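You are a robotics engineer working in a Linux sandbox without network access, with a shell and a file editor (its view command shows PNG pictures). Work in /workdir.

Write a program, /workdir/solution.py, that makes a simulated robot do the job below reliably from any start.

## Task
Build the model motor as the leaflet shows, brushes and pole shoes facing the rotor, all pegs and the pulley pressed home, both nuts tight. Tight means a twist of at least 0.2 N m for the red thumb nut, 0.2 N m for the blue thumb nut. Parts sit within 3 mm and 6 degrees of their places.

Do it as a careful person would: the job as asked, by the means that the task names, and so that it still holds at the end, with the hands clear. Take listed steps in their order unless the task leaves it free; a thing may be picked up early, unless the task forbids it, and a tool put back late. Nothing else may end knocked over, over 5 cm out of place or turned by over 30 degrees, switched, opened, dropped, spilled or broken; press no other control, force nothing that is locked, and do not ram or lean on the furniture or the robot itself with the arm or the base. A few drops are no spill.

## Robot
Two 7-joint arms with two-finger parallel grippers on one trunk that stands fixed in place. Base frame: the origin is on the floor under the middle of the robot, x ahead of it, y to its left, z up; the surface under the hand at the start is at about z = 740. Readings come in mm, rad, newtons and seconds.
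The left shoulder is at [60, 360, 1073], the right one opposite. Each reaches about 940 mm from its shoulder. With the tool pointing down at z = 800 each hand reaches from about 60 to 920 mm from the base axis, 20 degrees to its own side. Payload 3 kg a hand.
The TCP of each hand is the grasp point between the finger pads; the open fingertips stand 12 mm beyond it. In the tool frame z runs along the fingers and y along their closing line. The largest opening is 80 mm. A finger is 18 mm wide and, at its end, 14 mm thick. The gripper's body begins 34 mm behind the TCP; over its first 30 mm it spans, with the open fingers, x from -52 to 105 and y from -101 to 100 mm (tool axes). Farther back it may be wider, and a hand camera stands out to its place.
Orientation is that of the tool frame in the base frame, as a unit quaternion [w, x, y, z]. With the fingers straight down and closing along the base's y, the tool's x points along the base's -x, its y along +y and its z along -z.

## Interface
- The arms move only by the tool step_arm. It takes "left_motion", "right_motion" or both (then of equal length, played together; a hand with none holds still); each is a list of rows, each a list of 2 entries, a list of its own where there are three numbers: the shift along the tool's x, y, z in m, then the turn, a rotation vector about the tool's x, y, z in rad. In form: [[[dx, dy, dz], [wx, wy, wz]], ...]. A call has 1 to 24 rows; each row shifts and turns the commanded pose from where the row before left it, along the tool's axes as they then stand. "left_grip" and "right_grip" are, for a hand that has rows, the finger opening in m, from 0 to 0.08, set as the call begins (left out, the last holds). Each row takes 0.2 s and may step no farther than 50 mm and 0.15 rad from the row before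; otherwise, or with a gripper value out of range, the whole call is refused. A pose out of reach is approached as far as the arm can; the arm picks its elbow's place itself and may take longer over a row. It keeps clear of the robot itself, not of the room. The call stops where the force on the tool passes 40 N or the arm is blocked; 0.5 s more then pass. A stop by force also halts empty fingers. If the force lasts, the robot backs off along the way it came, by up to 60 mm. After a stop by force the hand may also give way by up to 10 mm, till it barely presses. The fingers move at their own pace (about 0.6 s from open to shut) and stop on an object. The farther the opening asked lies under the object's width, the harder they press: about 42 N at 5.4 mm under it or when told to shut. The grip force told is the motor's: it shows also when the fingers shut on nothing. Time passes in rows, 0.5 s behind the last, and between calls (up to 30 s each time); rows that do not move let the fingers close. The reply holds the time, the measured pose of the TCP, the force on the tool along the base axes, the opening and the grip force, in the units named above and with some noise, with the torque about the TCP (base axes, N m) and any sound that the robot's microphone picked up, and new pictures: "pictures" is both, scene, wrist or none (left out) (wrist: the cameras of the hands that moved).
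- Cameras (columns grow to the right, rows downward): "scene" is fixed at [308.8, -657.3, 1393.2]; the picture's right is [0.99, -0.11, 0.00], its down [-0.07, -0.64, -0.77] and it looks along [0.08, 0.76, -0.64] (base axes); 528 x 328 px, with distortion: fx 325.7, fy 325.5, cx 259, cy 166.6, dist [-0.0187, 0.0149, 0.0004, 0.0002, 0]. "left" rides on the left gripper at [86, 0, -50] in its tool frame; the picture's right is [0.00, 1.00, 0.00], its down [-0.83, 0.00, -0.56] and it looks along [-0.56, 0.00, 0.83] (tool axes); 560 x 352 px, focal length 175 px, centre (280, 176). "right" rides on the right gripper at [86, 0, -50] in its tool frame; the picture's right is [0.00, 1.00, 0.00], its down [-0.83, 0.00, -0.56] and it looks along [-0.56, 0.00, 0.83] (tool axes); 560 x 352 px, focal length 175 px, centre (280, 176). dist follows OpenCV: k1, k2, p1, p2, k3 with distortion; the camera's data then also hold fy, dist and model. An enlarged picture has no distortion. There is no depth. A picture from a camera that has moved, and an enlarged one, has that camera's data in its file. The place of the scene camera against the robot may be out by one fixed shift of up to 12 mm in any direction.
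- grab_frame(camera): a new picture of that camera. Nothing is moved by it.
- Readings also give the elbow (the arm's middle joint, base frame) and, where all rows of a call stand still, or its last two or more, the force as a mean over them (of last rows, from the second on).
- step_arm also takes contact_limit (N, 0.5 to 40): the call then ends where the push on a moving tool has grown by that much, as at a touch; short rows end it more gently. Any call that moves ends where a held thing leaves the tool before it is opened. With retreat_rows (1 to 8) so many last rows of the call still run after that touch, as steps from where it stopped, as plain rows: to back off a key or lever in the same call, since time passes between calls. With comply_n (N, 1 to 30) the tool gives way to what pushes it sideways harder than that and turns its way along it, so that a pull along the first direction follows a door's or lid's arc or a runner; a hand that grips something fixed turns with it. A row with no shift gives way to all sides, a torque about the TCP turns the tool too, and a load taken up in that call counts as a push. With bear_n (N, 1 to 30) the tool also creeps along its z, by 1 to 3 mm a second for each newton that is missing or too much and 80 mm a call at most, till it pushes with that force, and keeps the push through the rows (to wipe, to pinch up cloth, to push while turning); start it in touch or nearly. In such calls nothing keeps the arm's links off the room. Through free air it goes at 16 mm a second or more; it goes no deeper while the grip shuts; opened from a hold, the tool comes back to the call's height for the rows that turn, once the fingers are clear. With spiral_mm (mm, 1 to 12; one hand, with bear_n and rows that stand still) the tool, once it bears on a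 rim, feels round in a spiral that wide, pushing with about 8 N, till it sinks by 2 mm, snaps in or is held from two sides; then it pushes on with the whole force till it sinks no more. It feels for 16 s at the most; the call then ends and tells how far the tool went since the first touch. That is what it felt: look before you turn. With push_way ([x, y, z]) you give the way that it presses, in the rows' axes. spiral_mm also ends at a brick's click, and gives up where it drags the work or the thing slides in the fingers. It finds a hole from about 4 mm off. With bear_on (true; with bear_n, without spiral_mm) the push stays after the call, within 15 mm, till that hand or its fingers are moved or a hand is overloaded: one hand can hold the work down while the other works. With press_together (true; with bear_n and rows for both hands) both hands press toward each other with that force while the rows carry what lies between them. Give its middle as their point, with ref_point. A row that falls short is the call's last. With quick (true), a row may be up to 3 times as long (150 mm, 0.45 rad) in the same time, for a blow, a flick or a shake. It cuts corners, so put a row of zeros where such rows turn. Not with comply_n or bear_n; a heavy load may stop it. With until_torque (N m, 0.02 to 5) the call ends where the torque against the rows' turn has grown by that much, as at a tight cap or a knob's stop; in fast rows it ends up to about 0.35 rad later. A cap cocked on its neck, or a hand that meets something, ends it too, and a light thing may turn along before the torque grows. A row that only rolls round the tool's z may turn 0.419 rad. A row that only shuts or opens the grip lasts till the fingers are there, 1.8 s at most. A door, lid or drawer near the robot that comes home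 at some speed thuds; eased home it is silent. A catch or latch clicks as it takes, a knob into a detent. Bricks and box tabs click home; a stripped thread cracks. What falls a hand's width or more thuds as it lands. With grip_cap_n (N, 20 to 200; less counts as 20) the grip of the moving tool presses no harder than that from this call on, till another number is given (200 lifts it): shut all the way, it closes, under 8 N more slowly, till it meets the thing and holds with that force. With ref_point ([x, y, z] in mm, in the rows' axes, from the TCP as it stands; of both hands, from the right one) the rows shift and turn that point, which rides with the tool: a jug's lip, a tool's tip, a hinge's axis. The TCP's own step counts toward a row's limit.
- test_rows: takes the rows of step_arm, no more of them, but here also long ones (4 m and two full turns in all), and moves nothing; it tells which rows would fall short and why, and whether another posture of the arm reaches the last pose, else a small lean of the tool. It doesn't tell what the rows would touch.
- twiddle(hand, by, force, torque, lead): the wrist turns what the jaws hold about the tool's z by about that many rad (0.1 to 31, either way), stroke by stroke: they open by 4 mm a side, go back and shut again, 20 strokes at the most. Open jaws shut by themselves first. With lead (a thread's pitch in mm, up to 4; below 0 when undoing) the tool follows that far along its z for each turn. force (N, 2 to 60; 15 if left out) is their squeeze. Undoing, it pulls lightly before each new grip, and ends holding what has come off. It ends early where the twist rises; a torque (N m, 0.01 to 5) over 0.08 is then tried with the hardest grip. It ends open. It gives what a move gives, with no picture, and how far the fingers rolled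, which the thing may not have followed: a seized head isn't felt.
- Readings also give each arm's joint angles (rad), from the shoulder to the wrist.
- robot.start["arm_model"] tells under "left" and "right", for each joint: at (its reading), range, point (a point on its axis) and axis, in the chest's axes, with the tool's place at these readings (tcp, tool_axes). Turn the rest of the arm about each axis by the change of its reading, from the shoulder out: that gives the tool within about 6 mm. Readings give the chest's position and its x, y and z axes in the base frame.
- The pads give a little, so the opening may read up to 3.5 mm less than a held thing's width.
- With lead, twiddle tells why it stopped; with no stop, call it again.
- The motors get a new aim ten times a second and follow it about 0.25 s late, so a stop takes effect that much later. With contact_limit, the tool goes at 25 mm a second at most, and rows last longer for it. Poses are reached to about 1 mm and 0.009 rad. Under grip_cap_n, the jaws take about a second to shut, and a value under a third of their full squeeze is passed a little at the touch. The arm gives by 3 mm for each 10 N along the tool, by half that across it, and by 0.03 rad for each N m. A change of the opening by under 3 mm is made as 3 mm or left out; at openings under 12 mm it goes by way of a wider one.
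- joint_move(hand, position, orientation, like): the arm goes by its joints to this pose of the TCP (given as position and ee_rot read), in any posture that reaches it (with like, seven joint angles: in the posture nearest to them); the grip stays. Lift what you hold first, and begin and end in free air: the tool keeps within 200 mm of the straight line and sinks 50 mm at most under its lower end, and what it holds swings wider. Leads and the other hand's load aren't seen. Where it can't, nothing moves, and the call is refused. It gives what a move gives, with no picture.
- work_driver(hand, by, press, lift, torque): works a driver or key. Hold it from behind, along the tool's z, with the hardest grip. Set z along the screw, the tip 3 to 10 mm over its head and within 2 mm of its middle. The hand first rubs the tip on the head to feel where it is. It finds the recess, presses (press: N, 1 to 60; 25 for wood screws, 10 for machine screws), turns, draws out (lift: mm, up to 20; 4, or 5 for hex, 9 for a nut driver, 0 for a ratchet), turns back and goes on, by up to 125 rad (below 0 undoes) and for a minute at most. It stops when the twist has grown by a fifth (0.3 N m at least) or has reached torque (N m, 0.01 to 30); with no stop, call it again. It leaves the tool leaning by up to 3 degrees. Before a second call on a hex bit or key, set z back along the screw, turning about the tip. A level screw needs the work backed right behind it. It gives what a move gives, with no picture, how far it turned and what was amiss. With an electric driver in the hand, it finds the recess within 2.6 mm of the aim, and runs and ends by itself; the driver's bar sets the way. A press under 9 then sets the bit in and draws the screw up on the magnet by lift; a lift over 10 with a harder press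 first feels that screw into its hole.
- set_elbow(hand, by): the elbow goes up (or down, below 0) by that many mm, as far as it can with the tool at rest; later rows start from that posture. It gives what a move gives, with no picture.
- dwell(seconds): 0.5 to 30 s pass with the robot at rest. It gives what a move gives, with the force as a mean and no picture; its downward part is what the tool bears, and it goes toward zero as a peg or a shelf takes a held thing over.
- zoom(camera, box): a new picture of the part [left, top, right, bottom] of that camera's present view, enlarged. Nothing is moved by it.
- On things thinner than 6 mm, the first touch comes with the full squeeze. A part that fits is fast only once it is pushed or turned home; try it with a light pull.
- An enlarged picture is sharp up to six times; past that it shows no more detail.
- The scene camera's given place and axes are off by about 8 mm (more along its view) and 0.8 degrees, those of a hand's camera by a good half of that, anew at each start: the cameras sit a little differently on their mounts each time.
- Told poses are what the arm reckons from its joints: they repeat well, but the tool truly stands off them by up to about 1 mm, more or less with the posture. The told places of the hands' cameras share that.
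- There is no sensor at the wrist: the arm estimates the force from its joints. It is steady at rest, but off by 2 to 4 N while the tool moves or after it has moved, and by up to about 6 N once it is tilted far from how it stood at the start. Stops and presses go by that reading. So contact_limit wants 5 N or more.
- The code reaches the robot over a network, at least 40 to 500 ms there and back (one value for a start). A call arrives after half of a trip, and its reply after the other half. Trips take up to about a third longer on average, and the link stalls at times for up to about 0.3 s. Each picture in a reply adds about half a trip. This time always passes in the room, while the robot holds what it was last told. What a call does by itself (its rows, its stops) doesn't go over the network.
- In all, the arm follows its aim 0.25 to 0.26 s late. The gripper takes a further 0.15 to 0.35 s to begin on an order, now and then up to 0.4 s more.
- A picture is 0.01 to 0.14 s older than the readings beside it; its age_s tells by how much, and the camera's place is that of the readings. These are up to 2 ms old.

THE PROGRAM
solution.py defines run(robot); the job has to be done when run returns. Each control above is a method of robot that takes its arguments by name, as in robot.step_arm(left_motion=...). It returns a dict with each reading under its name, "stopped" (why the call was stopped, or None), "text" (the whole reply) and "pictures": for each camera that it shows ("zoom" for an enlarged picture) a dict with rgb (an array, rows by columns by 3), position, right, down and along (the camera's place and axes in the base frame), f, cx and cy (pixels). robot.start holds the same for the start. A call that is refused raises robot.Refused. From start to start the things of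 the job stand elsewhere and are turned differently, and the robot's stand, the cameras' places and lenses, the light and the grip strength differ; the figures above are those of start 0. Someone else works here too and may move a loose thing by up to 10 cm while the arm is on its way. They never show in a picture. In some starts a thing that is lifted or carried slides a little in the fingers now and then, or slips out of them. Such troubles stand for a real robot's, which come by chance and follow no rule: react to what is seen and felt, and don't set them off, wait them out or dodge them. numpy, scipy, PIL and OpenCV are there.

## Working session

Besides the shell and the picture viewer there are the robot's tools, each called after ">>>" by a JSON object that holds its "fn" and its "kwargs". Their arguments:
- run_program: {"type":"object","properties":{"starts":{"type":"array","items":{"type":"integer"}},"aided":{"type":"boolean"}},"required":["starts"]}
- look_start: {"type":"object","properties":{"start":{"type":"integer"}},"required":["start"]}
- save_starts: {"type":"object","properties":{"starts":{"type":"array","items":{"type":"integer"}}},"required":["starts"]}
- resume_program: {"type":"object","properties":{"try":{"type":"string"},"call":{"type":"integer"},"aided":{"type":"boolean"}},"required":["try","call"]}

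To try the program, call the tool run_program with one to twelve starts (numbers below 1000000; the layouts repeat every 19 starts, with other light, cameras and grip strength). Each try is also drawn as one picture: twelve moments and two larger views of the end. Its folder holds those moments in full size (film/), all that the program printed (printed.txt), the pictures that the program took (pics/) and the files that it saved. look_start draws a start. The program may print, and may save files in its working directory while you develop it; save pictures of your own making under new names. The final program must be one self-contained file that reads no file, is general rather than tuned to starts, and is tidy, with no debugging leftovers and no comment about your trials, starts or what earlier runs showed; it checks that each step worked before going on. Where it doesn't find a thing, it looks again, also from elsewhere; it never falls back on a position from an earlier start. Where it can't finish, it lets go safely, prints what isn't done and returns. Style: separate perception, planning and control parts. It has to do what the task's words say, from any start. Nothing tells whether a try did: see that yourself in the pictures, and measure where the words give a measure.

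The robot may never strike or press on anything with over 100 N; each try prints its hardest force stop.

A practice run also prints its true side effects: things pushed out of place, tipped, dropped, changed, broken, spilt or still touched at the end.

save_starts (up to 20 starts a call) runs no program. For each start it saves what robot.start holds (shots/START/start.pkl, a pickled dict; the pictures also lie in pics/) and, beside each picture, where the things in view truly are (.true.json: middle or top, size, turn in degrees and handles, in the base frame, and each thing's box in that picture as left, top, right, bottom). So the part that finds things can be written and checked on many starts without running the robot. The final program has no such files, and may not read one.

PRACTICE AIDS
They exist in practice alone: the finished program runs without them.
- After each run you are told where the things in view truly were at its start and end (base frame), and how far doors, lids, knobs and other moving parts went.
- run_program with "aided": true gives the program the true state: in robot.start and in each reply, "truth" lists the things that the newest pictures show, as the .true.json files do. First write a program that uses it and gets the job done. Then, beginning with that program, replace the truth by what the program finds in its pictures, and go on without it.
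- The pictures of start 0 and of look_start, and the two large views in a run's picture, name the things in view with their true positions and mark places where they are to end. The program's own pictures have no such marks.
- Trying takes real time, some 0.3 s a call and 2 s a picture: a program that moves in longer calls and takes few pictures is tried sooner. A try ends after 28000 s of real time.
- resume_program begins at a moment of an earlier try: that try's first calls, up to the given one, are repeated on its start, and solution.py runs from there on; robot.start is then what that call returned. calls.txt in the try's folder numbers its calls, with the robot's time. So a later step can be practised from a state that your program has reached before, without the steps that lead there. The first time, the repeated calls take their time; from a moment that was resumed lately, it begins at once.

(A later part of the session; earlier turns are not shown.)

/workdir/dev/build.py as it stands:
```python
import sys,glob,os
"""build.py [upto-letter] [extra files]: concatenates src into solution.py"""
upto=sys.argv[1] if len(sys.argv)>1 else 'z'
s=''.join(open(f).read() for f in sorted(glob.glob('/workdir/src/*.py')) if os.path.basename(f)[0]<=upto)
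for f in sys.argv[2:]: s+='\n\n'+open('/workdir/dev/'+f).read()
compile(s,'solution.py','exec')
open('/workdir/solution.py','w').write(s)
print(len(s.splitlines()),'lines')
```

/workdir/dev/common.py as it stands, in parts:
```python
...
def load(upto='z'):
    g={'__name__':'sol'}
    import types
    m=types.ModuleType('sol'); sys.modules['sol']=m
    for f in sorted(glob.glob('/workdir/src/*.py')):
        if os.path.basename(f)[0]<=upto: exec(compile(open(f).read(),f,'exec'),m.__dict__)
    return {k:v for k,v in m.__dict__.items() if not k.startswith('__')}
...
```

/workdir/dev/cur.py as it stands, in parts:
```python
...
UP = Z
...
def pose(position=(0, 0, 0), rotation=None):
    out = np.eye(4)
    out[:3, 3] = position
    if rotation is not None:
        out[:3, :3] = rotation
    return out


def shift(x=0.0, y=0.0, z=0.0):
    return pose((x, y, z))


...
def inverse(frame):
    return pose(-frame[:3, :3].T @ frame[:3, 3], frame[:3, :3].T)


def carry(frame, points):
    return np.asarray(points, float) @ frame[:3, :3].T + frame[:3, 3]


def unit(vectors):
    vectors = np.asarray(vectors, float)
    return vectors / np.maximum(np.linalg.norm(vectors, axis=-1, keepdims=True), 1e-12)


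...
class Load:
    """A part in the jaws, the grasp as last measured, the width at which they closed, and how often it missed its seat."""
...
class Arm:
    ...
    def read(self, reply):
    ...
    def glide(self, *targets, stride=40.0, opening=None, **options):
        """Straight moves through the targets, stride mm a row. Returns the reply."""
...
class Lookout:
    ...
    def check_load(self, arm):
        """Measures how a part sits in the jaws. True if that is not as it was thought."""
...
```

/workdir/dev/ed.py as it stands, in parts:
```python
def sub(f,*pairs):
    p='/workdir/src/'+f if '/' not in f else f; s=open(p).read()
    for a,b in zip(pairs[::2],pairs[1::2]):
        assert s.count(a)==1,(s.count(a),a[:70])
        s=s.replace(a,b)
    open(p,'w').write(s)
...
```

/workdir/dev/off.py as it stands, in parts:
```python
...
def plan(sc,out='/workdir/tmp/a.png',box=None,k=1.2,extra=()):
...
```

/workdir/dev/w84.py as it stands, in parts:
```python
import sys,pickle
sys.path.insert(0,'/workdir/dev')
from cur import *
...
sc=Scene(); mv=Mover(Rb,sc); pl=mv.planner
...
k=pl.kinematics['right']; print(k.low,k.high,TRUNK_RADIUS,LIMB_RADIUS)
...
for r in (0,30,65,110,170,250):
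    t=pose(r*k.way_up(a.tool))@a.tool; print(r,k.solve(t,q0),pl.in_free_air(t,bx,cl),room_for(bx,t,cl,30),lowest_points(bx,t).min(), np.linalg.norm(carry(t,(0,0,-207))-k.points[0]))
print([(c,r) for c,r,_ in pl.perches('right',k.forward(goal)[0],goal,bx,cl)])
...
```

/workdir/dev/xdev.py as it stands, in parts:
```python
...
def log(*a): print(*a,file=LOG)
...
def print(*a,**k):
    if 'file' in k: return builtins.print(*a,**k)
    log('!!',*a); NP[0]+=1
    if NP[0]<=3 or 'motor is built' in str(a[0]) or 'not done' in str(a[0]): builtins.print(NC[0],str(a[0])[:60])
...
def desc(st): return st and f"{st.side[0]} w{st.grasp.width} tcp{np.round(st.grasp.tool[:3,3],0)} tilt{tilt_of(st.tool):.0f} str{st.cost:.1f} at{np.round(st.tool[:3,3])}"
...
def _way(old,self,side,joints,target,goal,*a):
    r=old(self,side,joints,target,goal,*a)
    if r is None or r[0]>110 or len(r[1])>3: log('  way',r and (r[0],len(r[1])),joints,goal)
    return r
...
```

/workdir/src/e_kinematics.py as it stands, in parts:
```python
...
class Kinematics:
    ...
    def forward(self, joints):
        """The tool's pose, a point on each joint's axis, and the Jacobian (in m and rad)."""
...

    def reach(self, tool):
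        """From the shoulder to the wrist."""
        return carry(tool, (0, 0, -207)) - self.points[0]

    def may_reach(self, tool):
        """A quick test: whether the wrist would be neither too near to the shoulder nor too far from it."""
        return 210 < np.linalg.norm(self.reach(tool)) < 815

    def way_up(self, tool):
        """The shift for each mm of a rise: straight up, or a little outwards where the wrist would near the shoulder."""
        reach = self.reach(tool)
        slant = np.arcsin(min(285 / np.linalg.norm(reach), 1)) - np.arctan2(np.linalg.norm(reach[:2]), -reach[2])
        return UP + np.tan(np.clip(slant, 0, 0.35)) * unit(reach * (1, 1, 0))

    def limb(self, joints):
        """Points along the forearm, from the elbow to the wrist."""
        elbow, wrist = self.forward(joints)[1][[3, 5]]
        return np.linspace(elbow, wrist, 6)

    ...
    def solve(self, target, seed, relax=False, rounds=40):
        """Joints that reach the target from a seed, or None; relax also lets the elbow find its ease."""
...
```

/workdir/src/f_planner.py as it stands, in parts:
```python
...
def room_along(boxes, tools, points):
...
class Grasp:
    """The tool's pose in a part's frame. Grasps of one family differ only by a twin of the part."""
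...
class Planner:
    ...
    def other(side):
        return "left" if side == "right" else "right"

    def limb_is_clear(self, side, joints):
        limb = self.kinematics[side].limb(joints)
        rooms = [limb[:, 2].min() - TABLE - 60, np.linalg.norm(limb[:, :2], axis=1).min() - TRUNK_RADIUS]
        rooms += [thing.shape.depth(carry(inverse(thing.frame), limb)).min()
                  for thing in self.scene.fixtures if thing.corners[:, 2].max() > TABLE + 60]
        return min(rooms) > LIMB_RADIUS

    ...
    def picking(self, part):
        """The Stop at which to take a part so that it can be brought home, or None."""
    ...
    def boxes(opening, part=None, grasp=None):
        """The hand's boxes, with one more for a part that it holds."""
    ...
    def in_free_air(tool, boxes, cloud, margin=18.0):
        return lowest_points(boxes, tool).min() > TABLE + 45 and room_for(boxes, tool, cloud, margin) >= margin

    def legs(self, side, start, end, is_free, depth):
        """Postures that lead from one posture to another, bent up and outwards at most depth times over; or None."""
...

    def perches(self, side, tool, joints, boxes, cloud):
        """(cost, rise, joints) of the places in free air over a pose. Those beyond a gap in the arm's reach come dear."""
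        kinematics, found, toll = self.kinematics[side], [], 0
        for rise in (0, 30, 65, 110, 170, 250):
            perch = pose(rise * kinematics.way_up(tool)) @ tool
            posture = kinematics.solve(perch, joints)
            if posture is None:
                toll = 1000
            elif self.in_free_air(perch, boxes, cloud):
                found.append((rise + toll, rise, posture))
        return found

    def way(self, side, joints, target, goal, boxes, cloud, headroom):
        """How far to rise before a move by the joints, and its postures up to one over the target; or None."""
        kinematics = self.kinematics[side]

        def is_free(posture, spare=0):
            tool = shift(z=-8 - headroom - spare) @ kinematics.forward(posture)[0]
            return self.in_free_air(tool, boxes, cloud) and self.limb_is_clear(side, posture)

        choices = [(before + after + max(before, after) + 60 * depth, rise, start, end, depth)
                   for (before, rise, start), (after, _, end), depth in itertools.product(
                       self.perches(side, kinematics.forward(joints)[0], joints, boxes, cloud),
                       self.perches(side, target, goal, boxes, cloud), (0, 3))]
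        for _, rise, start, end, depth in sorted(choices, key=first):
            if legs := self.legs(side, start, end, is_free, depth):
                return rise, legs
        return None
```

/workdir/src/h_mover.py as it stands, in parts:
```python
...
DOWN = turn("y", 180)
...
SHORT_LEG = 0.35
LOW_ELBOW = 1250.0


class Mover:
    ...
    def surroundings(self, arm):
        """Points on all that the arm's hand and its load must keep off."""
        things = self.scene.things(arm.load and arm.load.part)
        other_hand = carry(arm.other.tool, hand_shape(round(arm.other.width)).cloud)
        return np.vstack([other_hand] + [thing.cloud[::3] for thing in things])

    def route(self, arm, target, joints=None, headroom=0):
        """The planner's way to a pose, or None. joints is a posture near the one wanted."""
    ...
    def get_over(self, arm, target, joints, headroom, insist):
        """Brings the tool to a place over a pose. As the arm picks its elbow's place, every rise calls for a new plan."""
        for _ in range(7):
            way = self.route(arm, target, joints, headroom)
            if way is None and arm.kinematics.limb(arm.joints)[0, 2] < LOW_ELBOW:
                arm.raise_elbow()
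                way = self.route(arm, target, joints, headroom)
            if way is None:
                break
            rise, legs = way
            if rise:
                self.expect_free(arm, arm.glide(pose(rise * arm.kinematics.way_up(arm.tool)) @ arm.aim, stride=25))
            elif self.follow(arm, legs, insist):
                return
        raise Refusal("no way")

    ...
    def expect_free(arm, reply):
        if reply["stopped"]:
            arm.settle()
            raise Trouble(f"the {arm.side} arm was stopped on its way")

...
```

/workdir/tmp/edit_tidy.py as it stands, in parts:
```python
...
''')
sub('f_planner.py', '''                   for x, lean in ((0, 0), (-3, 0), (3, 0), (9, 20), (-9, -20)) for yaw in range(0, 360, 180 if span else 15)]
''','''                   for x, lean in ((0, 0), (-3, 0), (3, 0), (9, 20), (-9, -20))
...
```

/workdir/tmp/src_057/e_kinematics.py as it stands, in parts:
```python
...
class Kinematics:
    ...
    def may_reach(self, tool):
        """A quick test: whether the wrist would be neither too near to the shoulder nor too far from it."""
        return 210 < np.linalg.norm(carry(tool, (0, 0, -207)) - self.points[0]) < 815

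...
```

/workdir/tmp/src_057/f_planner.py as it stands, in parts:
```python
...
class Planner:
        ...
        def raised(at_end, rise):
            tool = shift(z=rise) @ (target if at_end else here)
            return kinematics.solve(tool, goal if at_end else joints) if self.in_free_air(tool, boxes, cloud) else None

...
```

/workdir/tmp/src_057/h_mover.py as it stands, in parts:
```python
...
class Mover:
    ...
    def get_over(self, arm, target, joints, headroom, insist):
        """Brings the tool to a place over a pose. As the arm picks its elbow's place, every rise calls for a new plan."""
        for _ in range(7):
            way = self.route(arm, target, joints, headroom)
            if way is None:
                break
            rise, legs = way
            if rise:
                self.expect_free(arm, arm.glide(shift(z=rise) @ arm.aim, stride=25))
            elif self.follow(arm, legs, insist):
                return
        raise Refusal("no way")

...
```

```bash
cd /workdir; cat > dev/e1.py <<'EOF'
import sys; sys.path.insert(0,'/workdir/dev')
from ed import sub
sub('e_kinematics.py','''    def reach(self, tool):
        """From the shoulder to the wrist."""
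        return carry(tool, (0, 0, -207)) - self.points[0]

''','','''np.linalg.norm(self.reach(tool)) < 815''','''np.linalg.norm(carry(tool, (0, 0, -207)) - self.points[0]) < 815''',
'def way_up(self, tool):','def way_up(self, joints):','reach = self.reach(tool)','reach = self.limb(joints)[-1] - self.points[0]','285 /','260 /','0, 0.35)','0, 0.4)')
sub('f_planner.py','way_up(tool)','way_up(joints)')
sub('h_mover.py','way_up(arm.tool)','way_up(arm.joints)')
EOF
python3 dev/e1.py; python3 dev/build.py z >/dev/null; cp solution.py dev/cur.py; sed -i 's/way_up(a.tool)/way_up(q0)/' dev/w84.py; python3 dev/w84.py | tail -20
```

```text
[ 365. -197.  720.] 36 elbow [ 213. -150. 1272.] wrist [ 409. -221.  939.] 260 True
[399. -58. 772.] 46 elbow [ 224. -206. 1310.] wrist [ 423. -151.  975.] 305 True
[448.  55. 905.] 56 elbow [ 205. -257. 1347.] wrist [ 435.  -93. 1074.] 329 True

None 0.19795513153076172
0 [ 0.95  0.23 -0.42  2.95  1.33 -0.16  0.13] False 30.0 770.2776714558102 269.28657479589936
30 None True 30.0 800.2776714558102 274.71830270324875
65 [ 2.27  0.58 -1.72  3.    1.01  0.39  0.47] True 30.0 835.2776714558102 285.6468490538793
110 [ 2.4   0.73 -1.94  2.96  0.84  0.59  0.56] True 30.0 880.2776714558102 306.1099795849775
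170 [ 2.44  0.84 -2.1   2.86  0.69  0.8   0.62] True 30.0 940.2776714558102 342.4340284634137
250 [ 2.4   0.89 -2.21  2.67  0.56  1.02  0.65] True 30.0 1020.2776714558099 402.30404101470936
[(0, 0), (30, 30), (65, 65), (110, 110), (170, 170), (250, 250)]
[('parts holder', array([ 493., -310.,  750.]), np.float64(760.0)), ('pulley rest', array([ 301., -439.,  745.]), np.float64(750.0)), ('green brush holder', array([ 349., -354.,  792.]), np.float64(798.0)), ('blue pole shoe', array([ 400., -522.,  754.]), np.float64(771.0)), ('blue nut', array([ 412., -438.,  747.]), np.float64(754.0))]
[0.37 0.2  1.  ] [[  60. -360. 1073.]
 [  60. -360. 1073.]
 [ 102. -301. 1381.]
 [ 172. -261. 1363.]
 [ 255. -253.  980.]
 [ 255. -253.  980.]
 [ 331. -335.  897.]]
```

```bash
cd /workdir; cat > dev/e1.py <<'EOF'
import sys; sys.path.insert(0,'/workdir/dev')
from ed import sub
import shutil
shutil.copy('/workdir/tmp/src_057/e_kinematics.py','/workdir/src/e_kinematics.py')
sub('f_planner.py','''        kinematics, found, toll = self.kinematics[side], [], 0
''','''        found, toll = [], 0
''','''            perch = pose(rise * kinematics.way_up(joints)) @ tool
            posture = kinematics.solve(perch, joints)
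''','''            perch = shift(z=rise) @ tool
            posture = self.kinematics[side].solve(perch, joints)
''')
sub('h_mover.py','pose(rise * arm.kinematics.way_up(arm.joints)) @ arm.aim','shift(z=rise) @ arm.aim')
EOF
python3 dev/e1.py; python3 dev/build.py z >/dev/null; cp solution.py dev/cur.py; cat > dev/w85.py <<'EOF'
exec(open('/workdir/dev/w84.py').read().split('for q0 in')[0])
q0=np.array([0.95,0.23,-0.42,2.95,1.33,-0.16,0.13]); t0=k.forward(q0)[0]
for r in (0,30,65,110,170,250):
    t=shift(z=r)@t0; print(r,k.posture(t),k.solve(t,q0,relax=True))
q1=np.array([2.25,1.5,-2.23,2.88,0.84,1.42,0.25]); t1=k.forward(q1)[0]
# self motion from q1
for sgn in (1,-1):
    q=q1.copy(); prev=None
    for i in range(40):
        f=np.linalg.svd(k.forward(q)[2])[2][-1]
        f=f*(sgn*np.sign(f[1]) if prev is None else np.sign(f@prev)); prev=f
        q2=k.solve(t1,q+0.12*f)
        if q2 is None: break
        q=q2
        if i%4==0: print(sgn,q,k.limb(q)[0].round(),pl.limb_is_clear('right',q))
for out in (0,60,120,200):
    t=pose(out*unit(t0[:3,3]*(1,1,0))+(0,0,30))@t0; print(out,k.solve(t,q0),k.solve(shift(z=80)@t,k.solve(t,q0) if k.solve(t,q0) is not None else q0))
EOF
python3 dev/w85.py; grep -n "^== \| 5[0-9][0-9] .* join" runs/057_start84/log.txt | tail -8
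```

```text
[-2.86 -1.73 -2.86  0.1  -2.86 -0.58 -3.65] [2.86 1.73 2.86 3.04 2.86 3.12 2.08] 120.0 70.0
0 None [ 0.84  0.29 -0.36  2.74  2.16 -0.17 -0.76]
30 None [ 2.17  1.04 -1.37  2.99  1.62  0.77  0.16]
65 None None
110 None None
170 None None
250 [ 0.58 -1.03 -0.41  2.91 -0.63  1.22  1.49] [ 2.34  1.41 -2.27  2.89  0.77  1.34  0.32]
1 [ 2.2   1.56 -2.21  2.87  0.89  1.48  0.21] [ -72.  -65. 1125.] False
1 [ 2.09  1.7  -2.18  2.85  0.97  1.61  0.12] [ -41.  -49. 1080.] False
1 [ 2.09  1.7  -2.18  2.85  0.97  1.61  0.12] [ -41.  -49. 1080.] False
1 [ 2.09  1.7  -2.18  2.85  0.97  1.61  0.12] [ -41.  -49. 1080.] False
1 [ 2.09  1.7  -2.18  2.85  0.97  1.61  0.12] [ -41.  -49. 1080.] False
1 [ 2.09  1.7  -2.18  2.85  0.97  1.61  0.12] [ -41.  -49. 1080.] False
1 [ 2.09  1.7  -2.18  2.85  0.97  1.61  0.12] [ -41.  -49. 1080.] False
1 [ 2.09  1.7  -2.18  2.85  0.97  1.61  0.12] [ -41.  -49. 1080.] False
1 [ 2.09  1.7  -2.18  2.85  0.97  1.61  0.12] [ -41.  -49. 1080.] False
1 [ 2.09  1.7  -2.18  2.85  0.97  1.61  0.12] [ -41.  -49. 1080.] False
-1 [ 2.3   1.44 -2.26  2.89  0.79  1.36  0.3 ] [ -97.  -89. 1166.] False
-1 [ 2.51  1.24 -2.4   2.92  0.57  1.18  0.49] [-133. -151. 1235.] False
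-1 [ 2.73  1.09 -2.6   2.94  0.32  1.08  0.7 ] [-151. -223. 1281.] True
-1 [ 2.83  1.05 -2.7   2.95  0.21  1.05  0.79] [-155. -254. 1295.] True
-1 [ 2.83  1.05 -2.7   2.95  0.21  1.05  0.79] [-155. -254. 1295.] True
-1 [ 2.83  1.05 -2.7   2.95  0.21  1.05  0.79] [-155. -254. 1295.] True
-1 [ 2.83  1.05 -2.7   2.95  0.21  1.05  0.79] [-155. -254. 1295.] True
-1 [ 2.83  1.05 -2.7   2.95  0.21  1.05  0.79] [-155. -254. 1295.] True
-1 [ 2.83  1.05 -2.7   2.95  0.21  1.05  0.79] [-155. -254. 1295.] True
-1 [ 2.83  1.05 -2.7   2.95  0.21  1.05  0.79] [-155. -254. 1295.] True
0 None None
60 [ 1.58  0.28 -1.29  2.95  0.9   0.05  0.33] [ 2.24  0.68 -1.98  2.98  0.87  0.52  0.34]
120 [ 1.22  0.35 -1.09  2.81  0.97  0.1   0.12] [ 1.95  0.52 -1.9   2.86  0.74  0.42  0.28]
200 [ 0.95  0.5  -1.    2.59  1.06  0.24 -0.08] [ 1.46  0.43 -1.6   2.66  0.68  0.4   0.19]
467: 539 795.7 join r  [ 449.5 -640.3 1010. ] F [-0.9 -0.2 -1.4] w 34.2 
468: 540 798.6 join l  [416.7 -60.1 937.9] F [-0.4 -0.1 -0.3] w 13.0 
483:== 7 green brush holder call 557
485: 558 823.6 join l  [577.3 295.3 936.9] F [-0.5  0.4 -0.6] w 22.0 
486: 559 825.8 join l  [ 449.5  639.7 1010.1] F [-0.2 -0.4 -1.4] w 22.0 
487: 560 828.2 join r  [ 546.2 -410.1  927. ] F [-0.4  0.2  1.1] w 34.2 
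488: 561 830.5 join r  [ 331.9 -339.3  839.3] F [-0.4  0.2  0.1] w 34.2 
544:== end 580 141.788732498
```

```bash
cd /workdir; cat > dev/e1.py <<'EOF'
import sys; sys.path.insert(0,'/workdir/dev')
from ed import sub
s=open('/workdir/src/f_planner.py').read()
i=s.index("    def perches(self")
s=s[:i]+'''    def perches(self, side, tool, joints, boxes, cloud):
        """(cost, shift, joints) of the places in free air over a pose, short of any gap in the arm's reach.

        They lie straight above it or, since a hand near its shoulder cannot rise, on a slope that leads outwards.
        """
        kinematics, found = self.kinematics[side], []
        outwards = unit((tool[:3, 3] - kinematics.points[0]) * (1, 1, 0))
        for slope in (0, 1, 2.5):
            for rise in (0, 30, 65, 110, 170, 250)[slope > 0:]:
                lift = rise * (UP + slope * outwards)
                posture = kinematics.solve(pose(lift) @ tool, joints)
                passed = [pose(share * lift) @ tool for share in np.linspace(0, 1, 2 + rise // 8)]
                if posture is None or (slope and room_along(boxes, passed, cloud) < 8):
                    break
                if self.in_free_air(pose(lift) @ tool, boxes, cloud):
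                    found.append((rise + 600 * slope, lift, posture))
            if len(found) > 3:
                break
        return found

    def way(self, side, joints, target, goal, boxes, cloud, headroom):
        """The shift to make before a move by the joints, and its postures up to one over the target; or None."""
        kinematics = self.kinematics[side]

        def is_free(posture, spare=0):
            tool = shift(z=-8 - headroom - spare) @ kinematics.forward(posture)[0]
            return self.in_free_air(tool, boxes, cloud) and self.limb_is_clear(side, posture)

        choices = [(before + after + max(before, after) + 60 * depth, lift, start, end, depth)
                   for (before, lift, start), (after, _, end), depth in itertools.product(
                       self.perches(side, kinematics.forward(joints)[0], joints, boxes, cloud),
                       self.perches(side, target, goal, boxes, cloud), (0, 3))]
        for _, lift, start, end, depth in sorted(choices, key=first):
            if legs := self.legs(side, start, end, is_free, depth):
                return lift, legs
        return None
'''
open('/workdir/src/f_planner.py','w').write(s)
sub('h_mover.py','''            rise, legs = way
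            if rise:
                self.expect_free(arm, arm.glide(shift(z=rise) @ arm.aim, stride=25))''','''            lift, legs = way
            if lift.any():
                self.expect_free(arm, arm.glide(pose(lift) @ arm.aim, stride=25))''')
EOF
python3 dev/e1.py; python3 dev/build.py z >/dev/null; cp solution.py dev/cur.py; cat > dev/w85.py <<'EOF'
exec(open('/workdir/dev/w84.py').read().split('for q0 in')[0])
import time
p=sc.parts[7]; a=mv.arms['right']; a.other.tool=shift(450,640,1010)@DOWN
q0=np.array([0.95,0.23,-0.42,2.95,1.33,-0.16,0.13]); a.tool=k.forward(q0)[0]; a.width=25
p.frame=shift(z=45)@p.frame
a.load=Load(p,Grasp(inverse(p.frame)@a.tool,25.5,np.zeros(3)),25)
bx=pl.boxes(25,p,a.load.grasp); cl=mv.surroundings(a)
for q in (q0,[2.25,1.5,-2.23,2.88,0.84,1.42,0.25],[2.83,1.05,-2.7,2.95,0.21,1.05,0.79],[2.17,1.04,-1.37,2.99,1.62,0.77,0.16]):
    a.joints=np.array(q); a.tool=k.forward(a.joints)[0]
    for x in pl.perches('right',a.tool,a.joints,bx,cl): print('   ',*x,pl.limb_is_clear('right',x[2]))
    t=time.time(); w=mv.route(a,k.forward(goal)[0],goal); print(w,time.time()-t)
EOF
python3 dev/w85.py
```

```text
[-2.86 -1.73 -2.86  0.1  -2.86 -0.58 -3.65] [2.86 1.73 2.86 3.04 2.86 3.12 2.08] 120.0 70.0
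    630 [30.    0.49 30.  ] [ 1.84  0.34 -1.38  2.98  0.95  0.11  0.46] True
    665 [64.99  1.07 65.  ] [ 2.02  0.49 -1.63  2.9   0.88  0.33  0.47] True
    710 [109.99   1.81 110.  ] [ 2.01  0.63 -1.73  2.77  0.81  0.54  0.47] False
    770 [169.98   2.8  170.  ] [ 1.91  0.65 -1.8   2.56  0.65  0.71  0.53] False
    850 [249.97   4.12 250.  ] [ 1.71  0.58 -1.74  2.24  0.48  0.91  0.62] True
(array([64.99,  1.07, 65.  ]), [array([ 2.39,  0.46, -2.02,  2.76,  0.7 ,  0.83,  0.14]), array([ 1.94,  0.11, -1.59,  2.73,  0.4 ,  0.72,  0.12]), array([ 1.5 , -0.24, -1.16,  2.69,  0.1 ,  0.6 ,  0.1 ]), array([ 0.61,  0.32,  0.01,  2.23,  1.44,  0.93, -1.88])]) 0.09940338134765625
    0 [0. 0. 0.] [ 2.25  1.5  -2.23  2.88  0.84  1.42  0.25] False
    30 [ 0.  0. 30.] [ 2.21  1.49 -2.31  2.82  0.77  1.47  0.24] False
    65 [ 0.  0. 65.] [ 2.17  1.47 -2.39  2.74  0.7   1.52  0.23] False
    110 [  0.   0. 110.] [ 2.12  1.43 -2.47  2.63  0.63  1.59  0.22] False
    170 [  0.   0. 170.] [ 2.06  1.36 -2.55  2.47  0.55  1.67  0.21] False
    250 [  0.   0. 250.] [ 2.    1.23 -2.63  2.23  0.47  1.78  0.22] False
None 0.3823280334472656
    0 [0. 0. 0.] [ 2.83  1.05 -2.7   2.95  0.21  1.05  0.79] True
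    30 [ 0.  0. 30.] [ 2.82  1.07 -2.73  2.88  0.19  1.14  0.78] True
    65 [ 0.  0. 65.] [ 2.8   1.08 -2.76  2.8   0.16  1.22  0.76] True
    110 [  0.   0. 110.] [ 2.77  1.07 -2.79  2.68  0.14  1.33  0.74] True
    170 [  0.   0. 170.] [ 2.73  1.04 -2.81  2.52  0.11  1.46  0.72] True
    250 [  0.   0. 250.] [ 2.68  0.96 -2.83  2.27  0.09  1.62  0.69] True
(array([0., 0., 0.]), [array([ 2.24,  0.7 , -2.3 ,  2.52,  0.23,  1.2 ,  0.12]), array([ 1.95,  0.62, -1.91,  2.38,  0.45,  1.36, -0.47]), array([ 1.76,  0.32, -1.58,  2.35,  0.48,  1.27, -0.64]), array([ 1.57,  0.02, -1.25,  2.31,  0.51,  1.18, -0.8 ]), array([ 0.61,  0.32,  0.01,  2.23,  1.44,  0.93, -1.88])]) 0.05741691589355469
    0 [0. 0. 0.] [ 2.17  1.04 -1.37  2.99  1.62  0.77  0.16] False
    630 [30.    0.44 30.  ] [ 2.14  1.07 -1.51  2.94  1.45  0.82  0.19] False
    665 [64.99  0.95 65.  ] [ 2.07  1.07 -1.63  2.85  1.28  0.86  0.22] False
    710 [109.99   1.61 110.  ] [ 1.98  1.06 -1.74  2.72  1.12  0.93  0.25] False
    770 [169.98   2.49 170.  ] [ 1.83  1.04 -1.81  2.5   0.98  1.05  0.29] False
    850 [249.97   3.66 250.  ] [ 1.6   0.97 -1.82  2.16  0.84  1.2   0.36] False
(array([249.97,   3.66, 250.  ]), [array([ 1.11,  0.53, -0.91,  2.2 ,  1.07,  1.09, -0.64]), array([ 0.62,  0.09, -0.01,  2.25,  1.29,  0.98, -1.64])]) 0.32401466369628906
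```

```bash
cd /workdir; cat > dev/e1.py <<'EOF'
import sys; sys.path.insert(0,'/workdir/dev')
from ed import sub
sub('h_mover.py','if way is None and arm.kinematics.limb(arm.joints)[0, 2] < LOW_ELBOW:','if way is None and insist:','LOW_ELBOW = 1250.0\n','',
'''As the arm picks its elbow's place, every rise calls for a new plan."""''','''As the arm picks its elbow's place, every rise calls for a new plan.

        With insist, an elbow that has swung to where it finds no way is raised.
        """''')
sub('../dev/xdev.py',"if r is None or r[0]>110 or len(r[1])>3: log('  way',r and (r[0],len(r[1])),joints,goal)","if r is None or r[0][2]>110 or r[0][:2].any() or len(r[1])>3: log('  way',r and (r[0],len(r[1])),joints,goal)")
EOF
python3 dev/e1.py; cat > dev/h7.py <<'EOF'
_p=job.scene.parts[7]; _a=job.mover.arms['right']; _a.aim=_a.tool
job.mover.arms['left'].aim=job.mover.arms['left'].tool
_st=job.planner.picking(_p); log(desc(_st))
_F=_a.tool@inverse(_st.grasp.tool)
_a.load=Load(_p,_st.grasp,_a.width); _p.frame=_F
log(job.lookout.check_load(_a))
EOF
echo "dict(resume='057_start84/ck7',call=574,hook='h7.py',stop=8)" > dev/cfg.txt; python3 dev/build.py z xdev.py; grep -n "picking green" runs/057_start84/log.txt; sed -n 570,578p runs/057_start84/calls.txt | cut -c1-150
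```

```text
3211 lines
484:  picking green brush holder 1s r w25.5 tcp[-10.   0.  17.] tilt15 str2.5 at[ 345. -357.  757.]
570 840.9 s step_arm
571 842.6 s step_arm
572 843.7 s dwell
573 843.8 s zoom
574 849.2 s step_arm
575 865.9 s step_arm
576 871.4 s step_arm
577 873.8 s step_arm
578 876.1 s step_armTraceback (most recent call last):
  File "/workdir/dev/e1.py", line 8, in <module>
    sub('../dev/xdev.py',"if r is None or r[0]>110 or len(r[1])>3: log('  way',r and (r[0],len(r[1])),joints,goal)","if r is None or r[0][2]>110 or r[0][:2].any() or len(r[1])>3: log('  way',r and (r[0],len(r[1])),joints,goal)")
    ~~~^^^^^^^^^^^^^^^^^^^^^^^^^^^^^^^^^^^^^^^^^^^^^^^^^^^^^^^^^^^^^^^^^^^^^^^^^^^^^^^^^^^^^^^^^^^^^^^^^^^^^^^^^^^^^^^^^^^^^^^^^^^^^^^^^^^^^^^^^^^^^^^^^^^^^^^^^^^^^^^^^^^^^^^^^^^^^^^^^^^^^^^^^^^^^^^^^^^^^^^^^^^^^^^^^^^^^^^^^^^^^
  File "/workdir/dev/ed.py", line 2, in sub
    p='/workdir/src/'+f if '/' not in f else f; s=open(p).read()
                                                  ~~~~^^^
FileNotFoundError: [Errno 2] No such file or directory: '../dev/xdev.py'
```

```bash
cd /workdir; cat > dev/e1.py <<'EOF'
import sys; sys.path.insert(0,'/workdir/dev')
from ed import sub
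sub('/workdir/dev/xdev.py',"if r is None or r[0]>110 or len(r[1])>3: log('  way',r and (r[0],len(r[1])),joints,goal)","if r is None or r[0][2]>110 or r[0][:2].any() or len(r[1])>3: log('  way',r and (r[0],len(r[1])),joints,goal)")
EOF
python3 dev/e1.py; python3 dev/build.py z xdev.py; sed -n '/def get_over/,/def travel/p' src/h_mover.py
```

```text
3211 lines
    def get_over(self, arm, target, joints, headroom, insist):
        """Brings the tool to a place over a pose. As the arm picks its elbow's place, every rise calls for a new plan.

        With insist, an elbow that has swung to where it finds no way is raised.
        """
        for _ in range(7):
            way = self.route(arm, target, joints, headroom)
            if way is None and insist:
                arm.raise_elbow()
                way = self.route(arm, target, joints, headroom)
            if way is None:
                break
            lift, legs = way
            if lift.any():
                self.expect_free(arm, arm.glide(pose(lift) @ arm.aim, stride=25))
            elif self.follow(arm, legs, insist):
                return
        raise Refusal("no way")

    def travel(self, arm, target, joints=None, opening=None):
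```

>>> {"fn": "resume_program", "kwargs": {"try": "057_start84", "call": 574}}

```text
start 84: the program ran to its end; ended at 922 s after 50 calls; force stops 2, the hardest at 41 N; side effects: none; picture: runs/058_start84/film.png
truly, at the start (base frame, mm): motor rotor middle [278.0, -150.0, 770.0], turned -179.0 degrees; field coil middle [579.0, -34.0, 753.0], turned -16.0 degrees; field coil middle [598.0, -168.0, 753.0], turned -98.0 degrees; steel bridge middle [522.0, 310.0, 745.0], turned -117.0 degrees; black bearing post middle [585.0, 110.0, 747.0], turned 91.0 degrees; white bearing post middle [596.0, -310.0, 747.0], turned 47.0 degrees; black bearing cap middle [305.0, 203.0, 747.0], turned 164.0 degrees; white bearing cap middle [345.0, -216.0, 747.0], turned -79.0 degrees; orange pulley middle [301.0, -439.0, 762.0], turned -154.0 degrees; yellow brush holder middle [459.0, 220.0, 747.0], turned -2.0 degrees; green brush holder middle [349.0, -354.0, 747.0], turned 43.0 degrees; red pole shoe middle [314.0, 48.0, 755.0], turned -33.0 degrees; blue pole shoe middle [400.0, -522.0, 753.0], turned 64.0 degrees; red thumb nut middle [274.0, 155.0, 747.0], turned 3.0 degrees; blue thumb nut middle [412.0, -438.0, 747.0], turned 176.0 degrees; motor parts holder middle [475.0, 105.0, 750.0], turned -90.0 degrees
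truly, at the end (base frame, mm): motor rotor middle [450.0, -97.0, 798.0], turned 0.0 degrees; field coil middle [579.0, -34.0, 753.0], turned -16.0 degrees; field coil middle [598.0, -168.0, 753.0], turned -98.0 degrees; steel bridge middle [522.0, 310.0, 745.0], turned -117.0 degrees; black bearing post middle [450.0, -24.0, 776.0], turned 90.0 degrees; white bearing post middle [450.0, -156.0, 776.0], turned -90.0 degrees; black bearing cap middle [450.0, -24.0, 806.0], turned -90.0 degrees; white bearing cap middle [450.0, -156.0, 806.0], turned 90.0 degrees; orange pulley middle [449.0, -179.0, 798.0], turned 0.0 degrees; yellow brush holder middle [421.0, -60.0, 780.0], turned -90.0 degrees; green brush holder middle [478.0, -60.0, 779.0], turned -90.0 degrees; red pole shoe middle [314.0, 48.0, 755.0], turned -33.0 degrees; blue pole shoe middle [400.0, -522.0, 753.0], turned 64.0 degrees; blue thumb nut middle [412.0, -438.0, 747.0], turned 176.0 degrees; pocket meter middle [435.0, -640.0, 748.0], turned -85.0 degrees; teal kit box inner wall middle [450.0, -720.0, 741.0], turned to 0.0 degrees (shut 90.0, open 0.0)
truly, parts that move: teal kit box inner wall turns from 90 (shut) to 0 (open) degrees: 0 at the start, 0 to 0 on the way, 0 at the end
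624 not done: red pole shoe, blue pole shoe, first coil, second
```

```bash
cd /workdir; cut -c1-220 runs/058_start84/log.txt | head -30
```

```text
  picking green brush holder 2s r w25.5 tcp[-10.   0.  17.] tilt15 str2.5 at[ 345. -357.  757.]
r w25.5 tcp[-10.   0.  17.] tilt15 str2.5 at[ 345. -357.  757.]
  load 577 slid=False sup 0.80/100 [ 0.1 -0.2 -0.1][-0.  -0.4  0. ]
False
== 7 green brush holder call 577
  placing green brush holder 0s None
  handover green brush holder 1s ['r w25.5 tcp[-10.   0.  17.] tilt56 str0.0 at[449.  55. 904.]', 'l w13.5 tcp[ 0.  0. 50.] tilt56 str0.9 at[455.  88. 915.]']
  way None [ 2.25  1.5  -2.23  2.88  0.84  1.42  0.25] [ 0.61  0.32  0.01  2.23  1.44  0.93 -1.88]
  way None [ 2.25  1.5  -2.23  2.88  0.84  1.42  0.25] [ 0.61  0.32  0.01  2.23  1.44  0.93 -1.88]
  way None [ 2.25  1.5  -2.23  2.88  0.84  1.42  0.25] [ 0.61  0.32  0.01  2.23  1.44  0.93 -1.88]
 578 857.8 set_ r by=300 [ 345.8 -358.6 1052.1] F [0.2 0.5 0.2] w 25.0 
  way (array([0., 0., 0.]), 6) [ 2.82  1.05 -2.68  2.94  0.23  1.05  0.78] [ 0.61  0.32  0.01  2.23  1.44  0.93 -1.88]
 579 859.7 join r  [ 440.5 -388.6 1073.8] F [-0.9  0.7 -2.3] w 25.0 
 580 861.0 join r  [ 495.7 -390.9 1071.1] F [ 1.5 -1.2 -0.4] w 25.0 
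 581 862.2 join r  [ 452.4 -313.5 1007.6] F [ 0.4 -1.3 -2.2] w 25.0 
 582 863.6 join r  [ 457.  -242.   949.5] F [ 0.5  1.2 -0.7] w 25.0 
 583 864.8 join r  [ 460.1 -147.6  976.3] F [1.4 0.  0.8] w 25.0 
 584 867.8 join r  [449.7  55.5 904.1] F [-1.1  1.  -2. ] w 25.0 
  load 586 slid=False sup 0.81/99 [ 0.1 -0.  -0.1][-0.  0. -0.]
 587 872.4 join l  [486.5 394.4 849.1] F [-1.3 -0.4  0.8] w 22.0 
 588 875.0 join l  [472.8 144.  954. ] F [-0.1 -0.8  2.9] w 22.0 
 589 875.9 step l left_grip=0.022 [472.7 144.  954.1] F [ 0.3 -0.7  2.9] w 22.0 
  look 591 True sup 0.76/82 [0.7 0.4 0.2][ 0.4 -0.2 -0.1]
 592 879.5 step l contact_limi=7.0 [464.8 114.8 935. ] F [-0.4  0.5  3.6] w 22.0 
  look 594 True sup 0.59/75 [-0.  -0.4 -0. ][-0.2  0.1  0.3]
 595 883.0 step l contact_limi=7.0 [454.8  87.3 915.3] F [1.1 0.5 5.4] w 22.0 
 596 884.2 step l left_grip=0.0 [454.9  87.5 915.3] F [0.8 0.5 5.2] w 13.0 
 597 885.4 step r right_grip=0.034 [449.4  55.4 904.1] F [-0.1  0.8  1.5] w 34.0 
 598 887.3 step r  [464.6   8.3 937.1] F [-1.8  0.4  0.2] w 34.0 
  load 600 slid=False sup 0.77/79 [-0.  -0.1 -0.1][ 0.1 -0.  -0. ]
```

```bash
cd /workdir; echo "dict(resume='057_start84/ck7',call=573,hook='h7.py',stop=8)" > dev/cfg.txt; python3 dev/build.py z xdev.py
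```

```text
3211 lines
```

>>> {"fn": "resume_program", "kwargs": {"try": "057_start84", "call": 573}}

```text
start 84: the program ran to its end; ended at 916 s after 50 calls; force stops 2, the hardest at 41 N; side effects: none; picture: runs/059_start84/film.png
truly, at the start (base frame, mm): motor rotor middle [278.0, -150.0, 770.0], turned -179.0 degrees; field coil middle [579.0, -34.0, 753.0], turned -16.0 degrees; field coil middle [598.0, -168.0, 753.0], turned -98.0 degrees; steel bridge middle [522.0, 310.0, 745.0], turned -117.0 degrees; black bearing post middle [585.0, 110.0, 747.0], turned 91.0 degrees; white bearing post middle [596.0, -310.0, 747.0], turned 47.0 degrees; black bearing cap middle [305.0, 203.0, 747.0], turned 164.0 degrees; white bearing cap middle [345.0, -216.0, 747.0], turned -79.0 degrees; orange pulley middle [301.0, -439.0, 762.0], turned -154.0 degrees; yellow brush holder middle [459.0, 220.0, 747.0], turned -2.0 degrees; green brush holder middle [349.0, -354.0, 747.0], turned 43.0 degrees; red pole shoe middle [314.0, 48.0, 755.0], turned -33.0 degrees; blue pole shoe middle [400.0, -522.0, 753.0], turned 64.0 degrees; red thumb nut middle [274.0, 155.0, 747.0], turned 3.0 degrees; blue thumb nut middle [412.0, -438.0, 747.0], turned 176.0 degrees; motor parts holder middle [475.0, 105.0, 750.0], turned -90.0 degrees
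truly, at the end (base frame, mm): motor rotor middle [450.0, -97.0, 798.0], turned 0.0 degrees; field coil middle [579.0, -34.0, 753.0], turned -16.0 degrees; field coil middle [598.0, -168.0, 753.0], turned -98.0 degrees; steel bridge middle [522.0, 310.0, 745.0], turned -117.0 degrees; black bearing post middle [450.0, -24.0, 776.0], turned 90.0 degrees; white bearing post middle [450.0, -156.0, 776.0], turned -90.0 degrees; black bearing cap middle [450.0, -24.0, 806.0], turned -90.0 degrees; white bearing cap middle [450.0, -156.0, 806.0], turned 90.0 degrees; orange pulley middle [449.0, -179.0, 798.0], turned 0.0 degrees; yellow brush holder middle [421.0, -60.0, 780.0], turned -90.0 degrees; green brush holder middle [478.0, -60.0, 779.0], turned -90.0 degrees; red pole shoe middle [314.0, 48.0, 755.0], turned -33.0 degrees; blue pole shoe middle [400.0, -522.0, 753.0], turned 64.0 degrees; blue thumb nut middle [412.0, -438.0, 747.0], turned 176.0 degrees; pocket meter middle [435.0, -640.0, 748.0], turned -85.0 degrees; teal kit box inner wall middle [450.0, -720.0, 741.0], turned to 0.0 degrees (shut 90.0, open 0.0)
truly, parts that move: teal kit box inner wall turns from 90 (shut) to 0 (open) degrees: 0 at the start, 0 to 0 on the way, 0 at the end
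623 not done: red pole shoe, blue pole shoe, first coil, second
```

```bash
cd /workdir; cut -c1-220 runs/059_start84/log.txt | head -24
```

```text
  picking green brush holder 2s r w25.5 tcp[-10.   0.  17.] tilt15 str2.5 at[ 345. -357.  757.]
r w25.5 tcp[-10.   0.  17.] tilt15 str2.5 at[ 345. -357.  757.]
  load 576 slid=False sup 0.81/100 [ 0.1 -0.2 -0.1][ 0.  -0.3 -0. ]
False
== 7 green brush holder call 576
  placing green brush holder 0s None
  handover green brush holder 1s ['r w25.5 tcp[-10.   0.  17.] tilt56 str0.0 at[449.  55. 904.]', 'l w13.5 tcp[ 0.  0. 50.] tilt56 str0.9 at[455.  88. 915.]']
  way (array([65.  ,  0.45, 65.  ]), 4) [ 0.95  0.23 -0.42  2.95  1.33 -0.16  0.13] [ 0.61  0.32  0.01  2.23  1.44  0.93 -1.88]
 577 851.8 step r  [ 411.2 -357.4  867.6] F [ 1.4  0.9 -0.1] w 25.0 
  way (array([0., 0., 0.]), 4) [ 2.01  0.54 -1.61  2.89  0.95  0.37  0.42] [ 0.61  0.32  0.01  2.23  1.44  0.93 -1.88]
 578 853.4 join r  [ 392.5 -257.7  907.4] F [ 0.7  0.3 -0.9] w 25.0 
 579 854.9 join r  [ 375.8 -240.9  847.7] F [ 1.2  2.  -0.7] w 25.0 
580 joint_move REFUSED it found no way there; nothing moved [ 1.94  0.13 -1.58  2.73  0.43  0.74  0.09] [ 1.49 -0.24 -1.14  2.69  0.11  0.61  0.09] [ 418.29 -182.27  905.95]
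 581 856.4 join r  [ 387.7 -211.   859.5] F [ 0.1  2.5 -1.9] w 25.0 
 582 857.5 join r  [ 418.  -182.3  905.9] F [ 0.9  0.4 -0.8] w 25.0 
 583 861.1 join r  [449.1  55.9 903.9] F [-0.2  0.1  0.4] w 25.0 
  load 585 slid=False sup 0.82/99 [ 0.  -0.  -0.1][-0.   0.1 -0. ]
 586 865.7 join l  [484.6 394.1 846.3] F [-0.4 -0.7  0.7] w 22.0 
 587 868.1 join l  [472.5 144.1 953.6] F [-0.1 -0.5  3.6] w 22.0 
 588 868.9 step l left_grip=0.022 [472.4 144.2 953.4] F [-0.3 -0.5  3.5] w 22.0 
  look 590 True sup 0.76/82 [1.1 0.1 0. ][ 0.1 -0.1 -0.1]
 591 872.5 step l contact_limi=7.0 [464.3 115.6 934.6] F [ 0.8 -1.2  2.5] w 22.0 
  look 593 True sup 0.61/76 [0.4 0.6 0.2][ 0.1  0.2 -0.1]
 594 876.0 step l contact_limi=7.0 [456.6  87.8 915.7] F [ 0.3 -1.2  4.3] w 22.0 
```

```bash
cd /workdir; echo "dict()" > dev/cfg.txt; python3 dev/build.py z; cp solution.py tmp/clean_060.py; python3 dev/build.py z xdev.py; df -h /workdir | tail -1
```

```text
3075 lines
3211 lines
/dev/vda        252G   13G   70G  15% /
```

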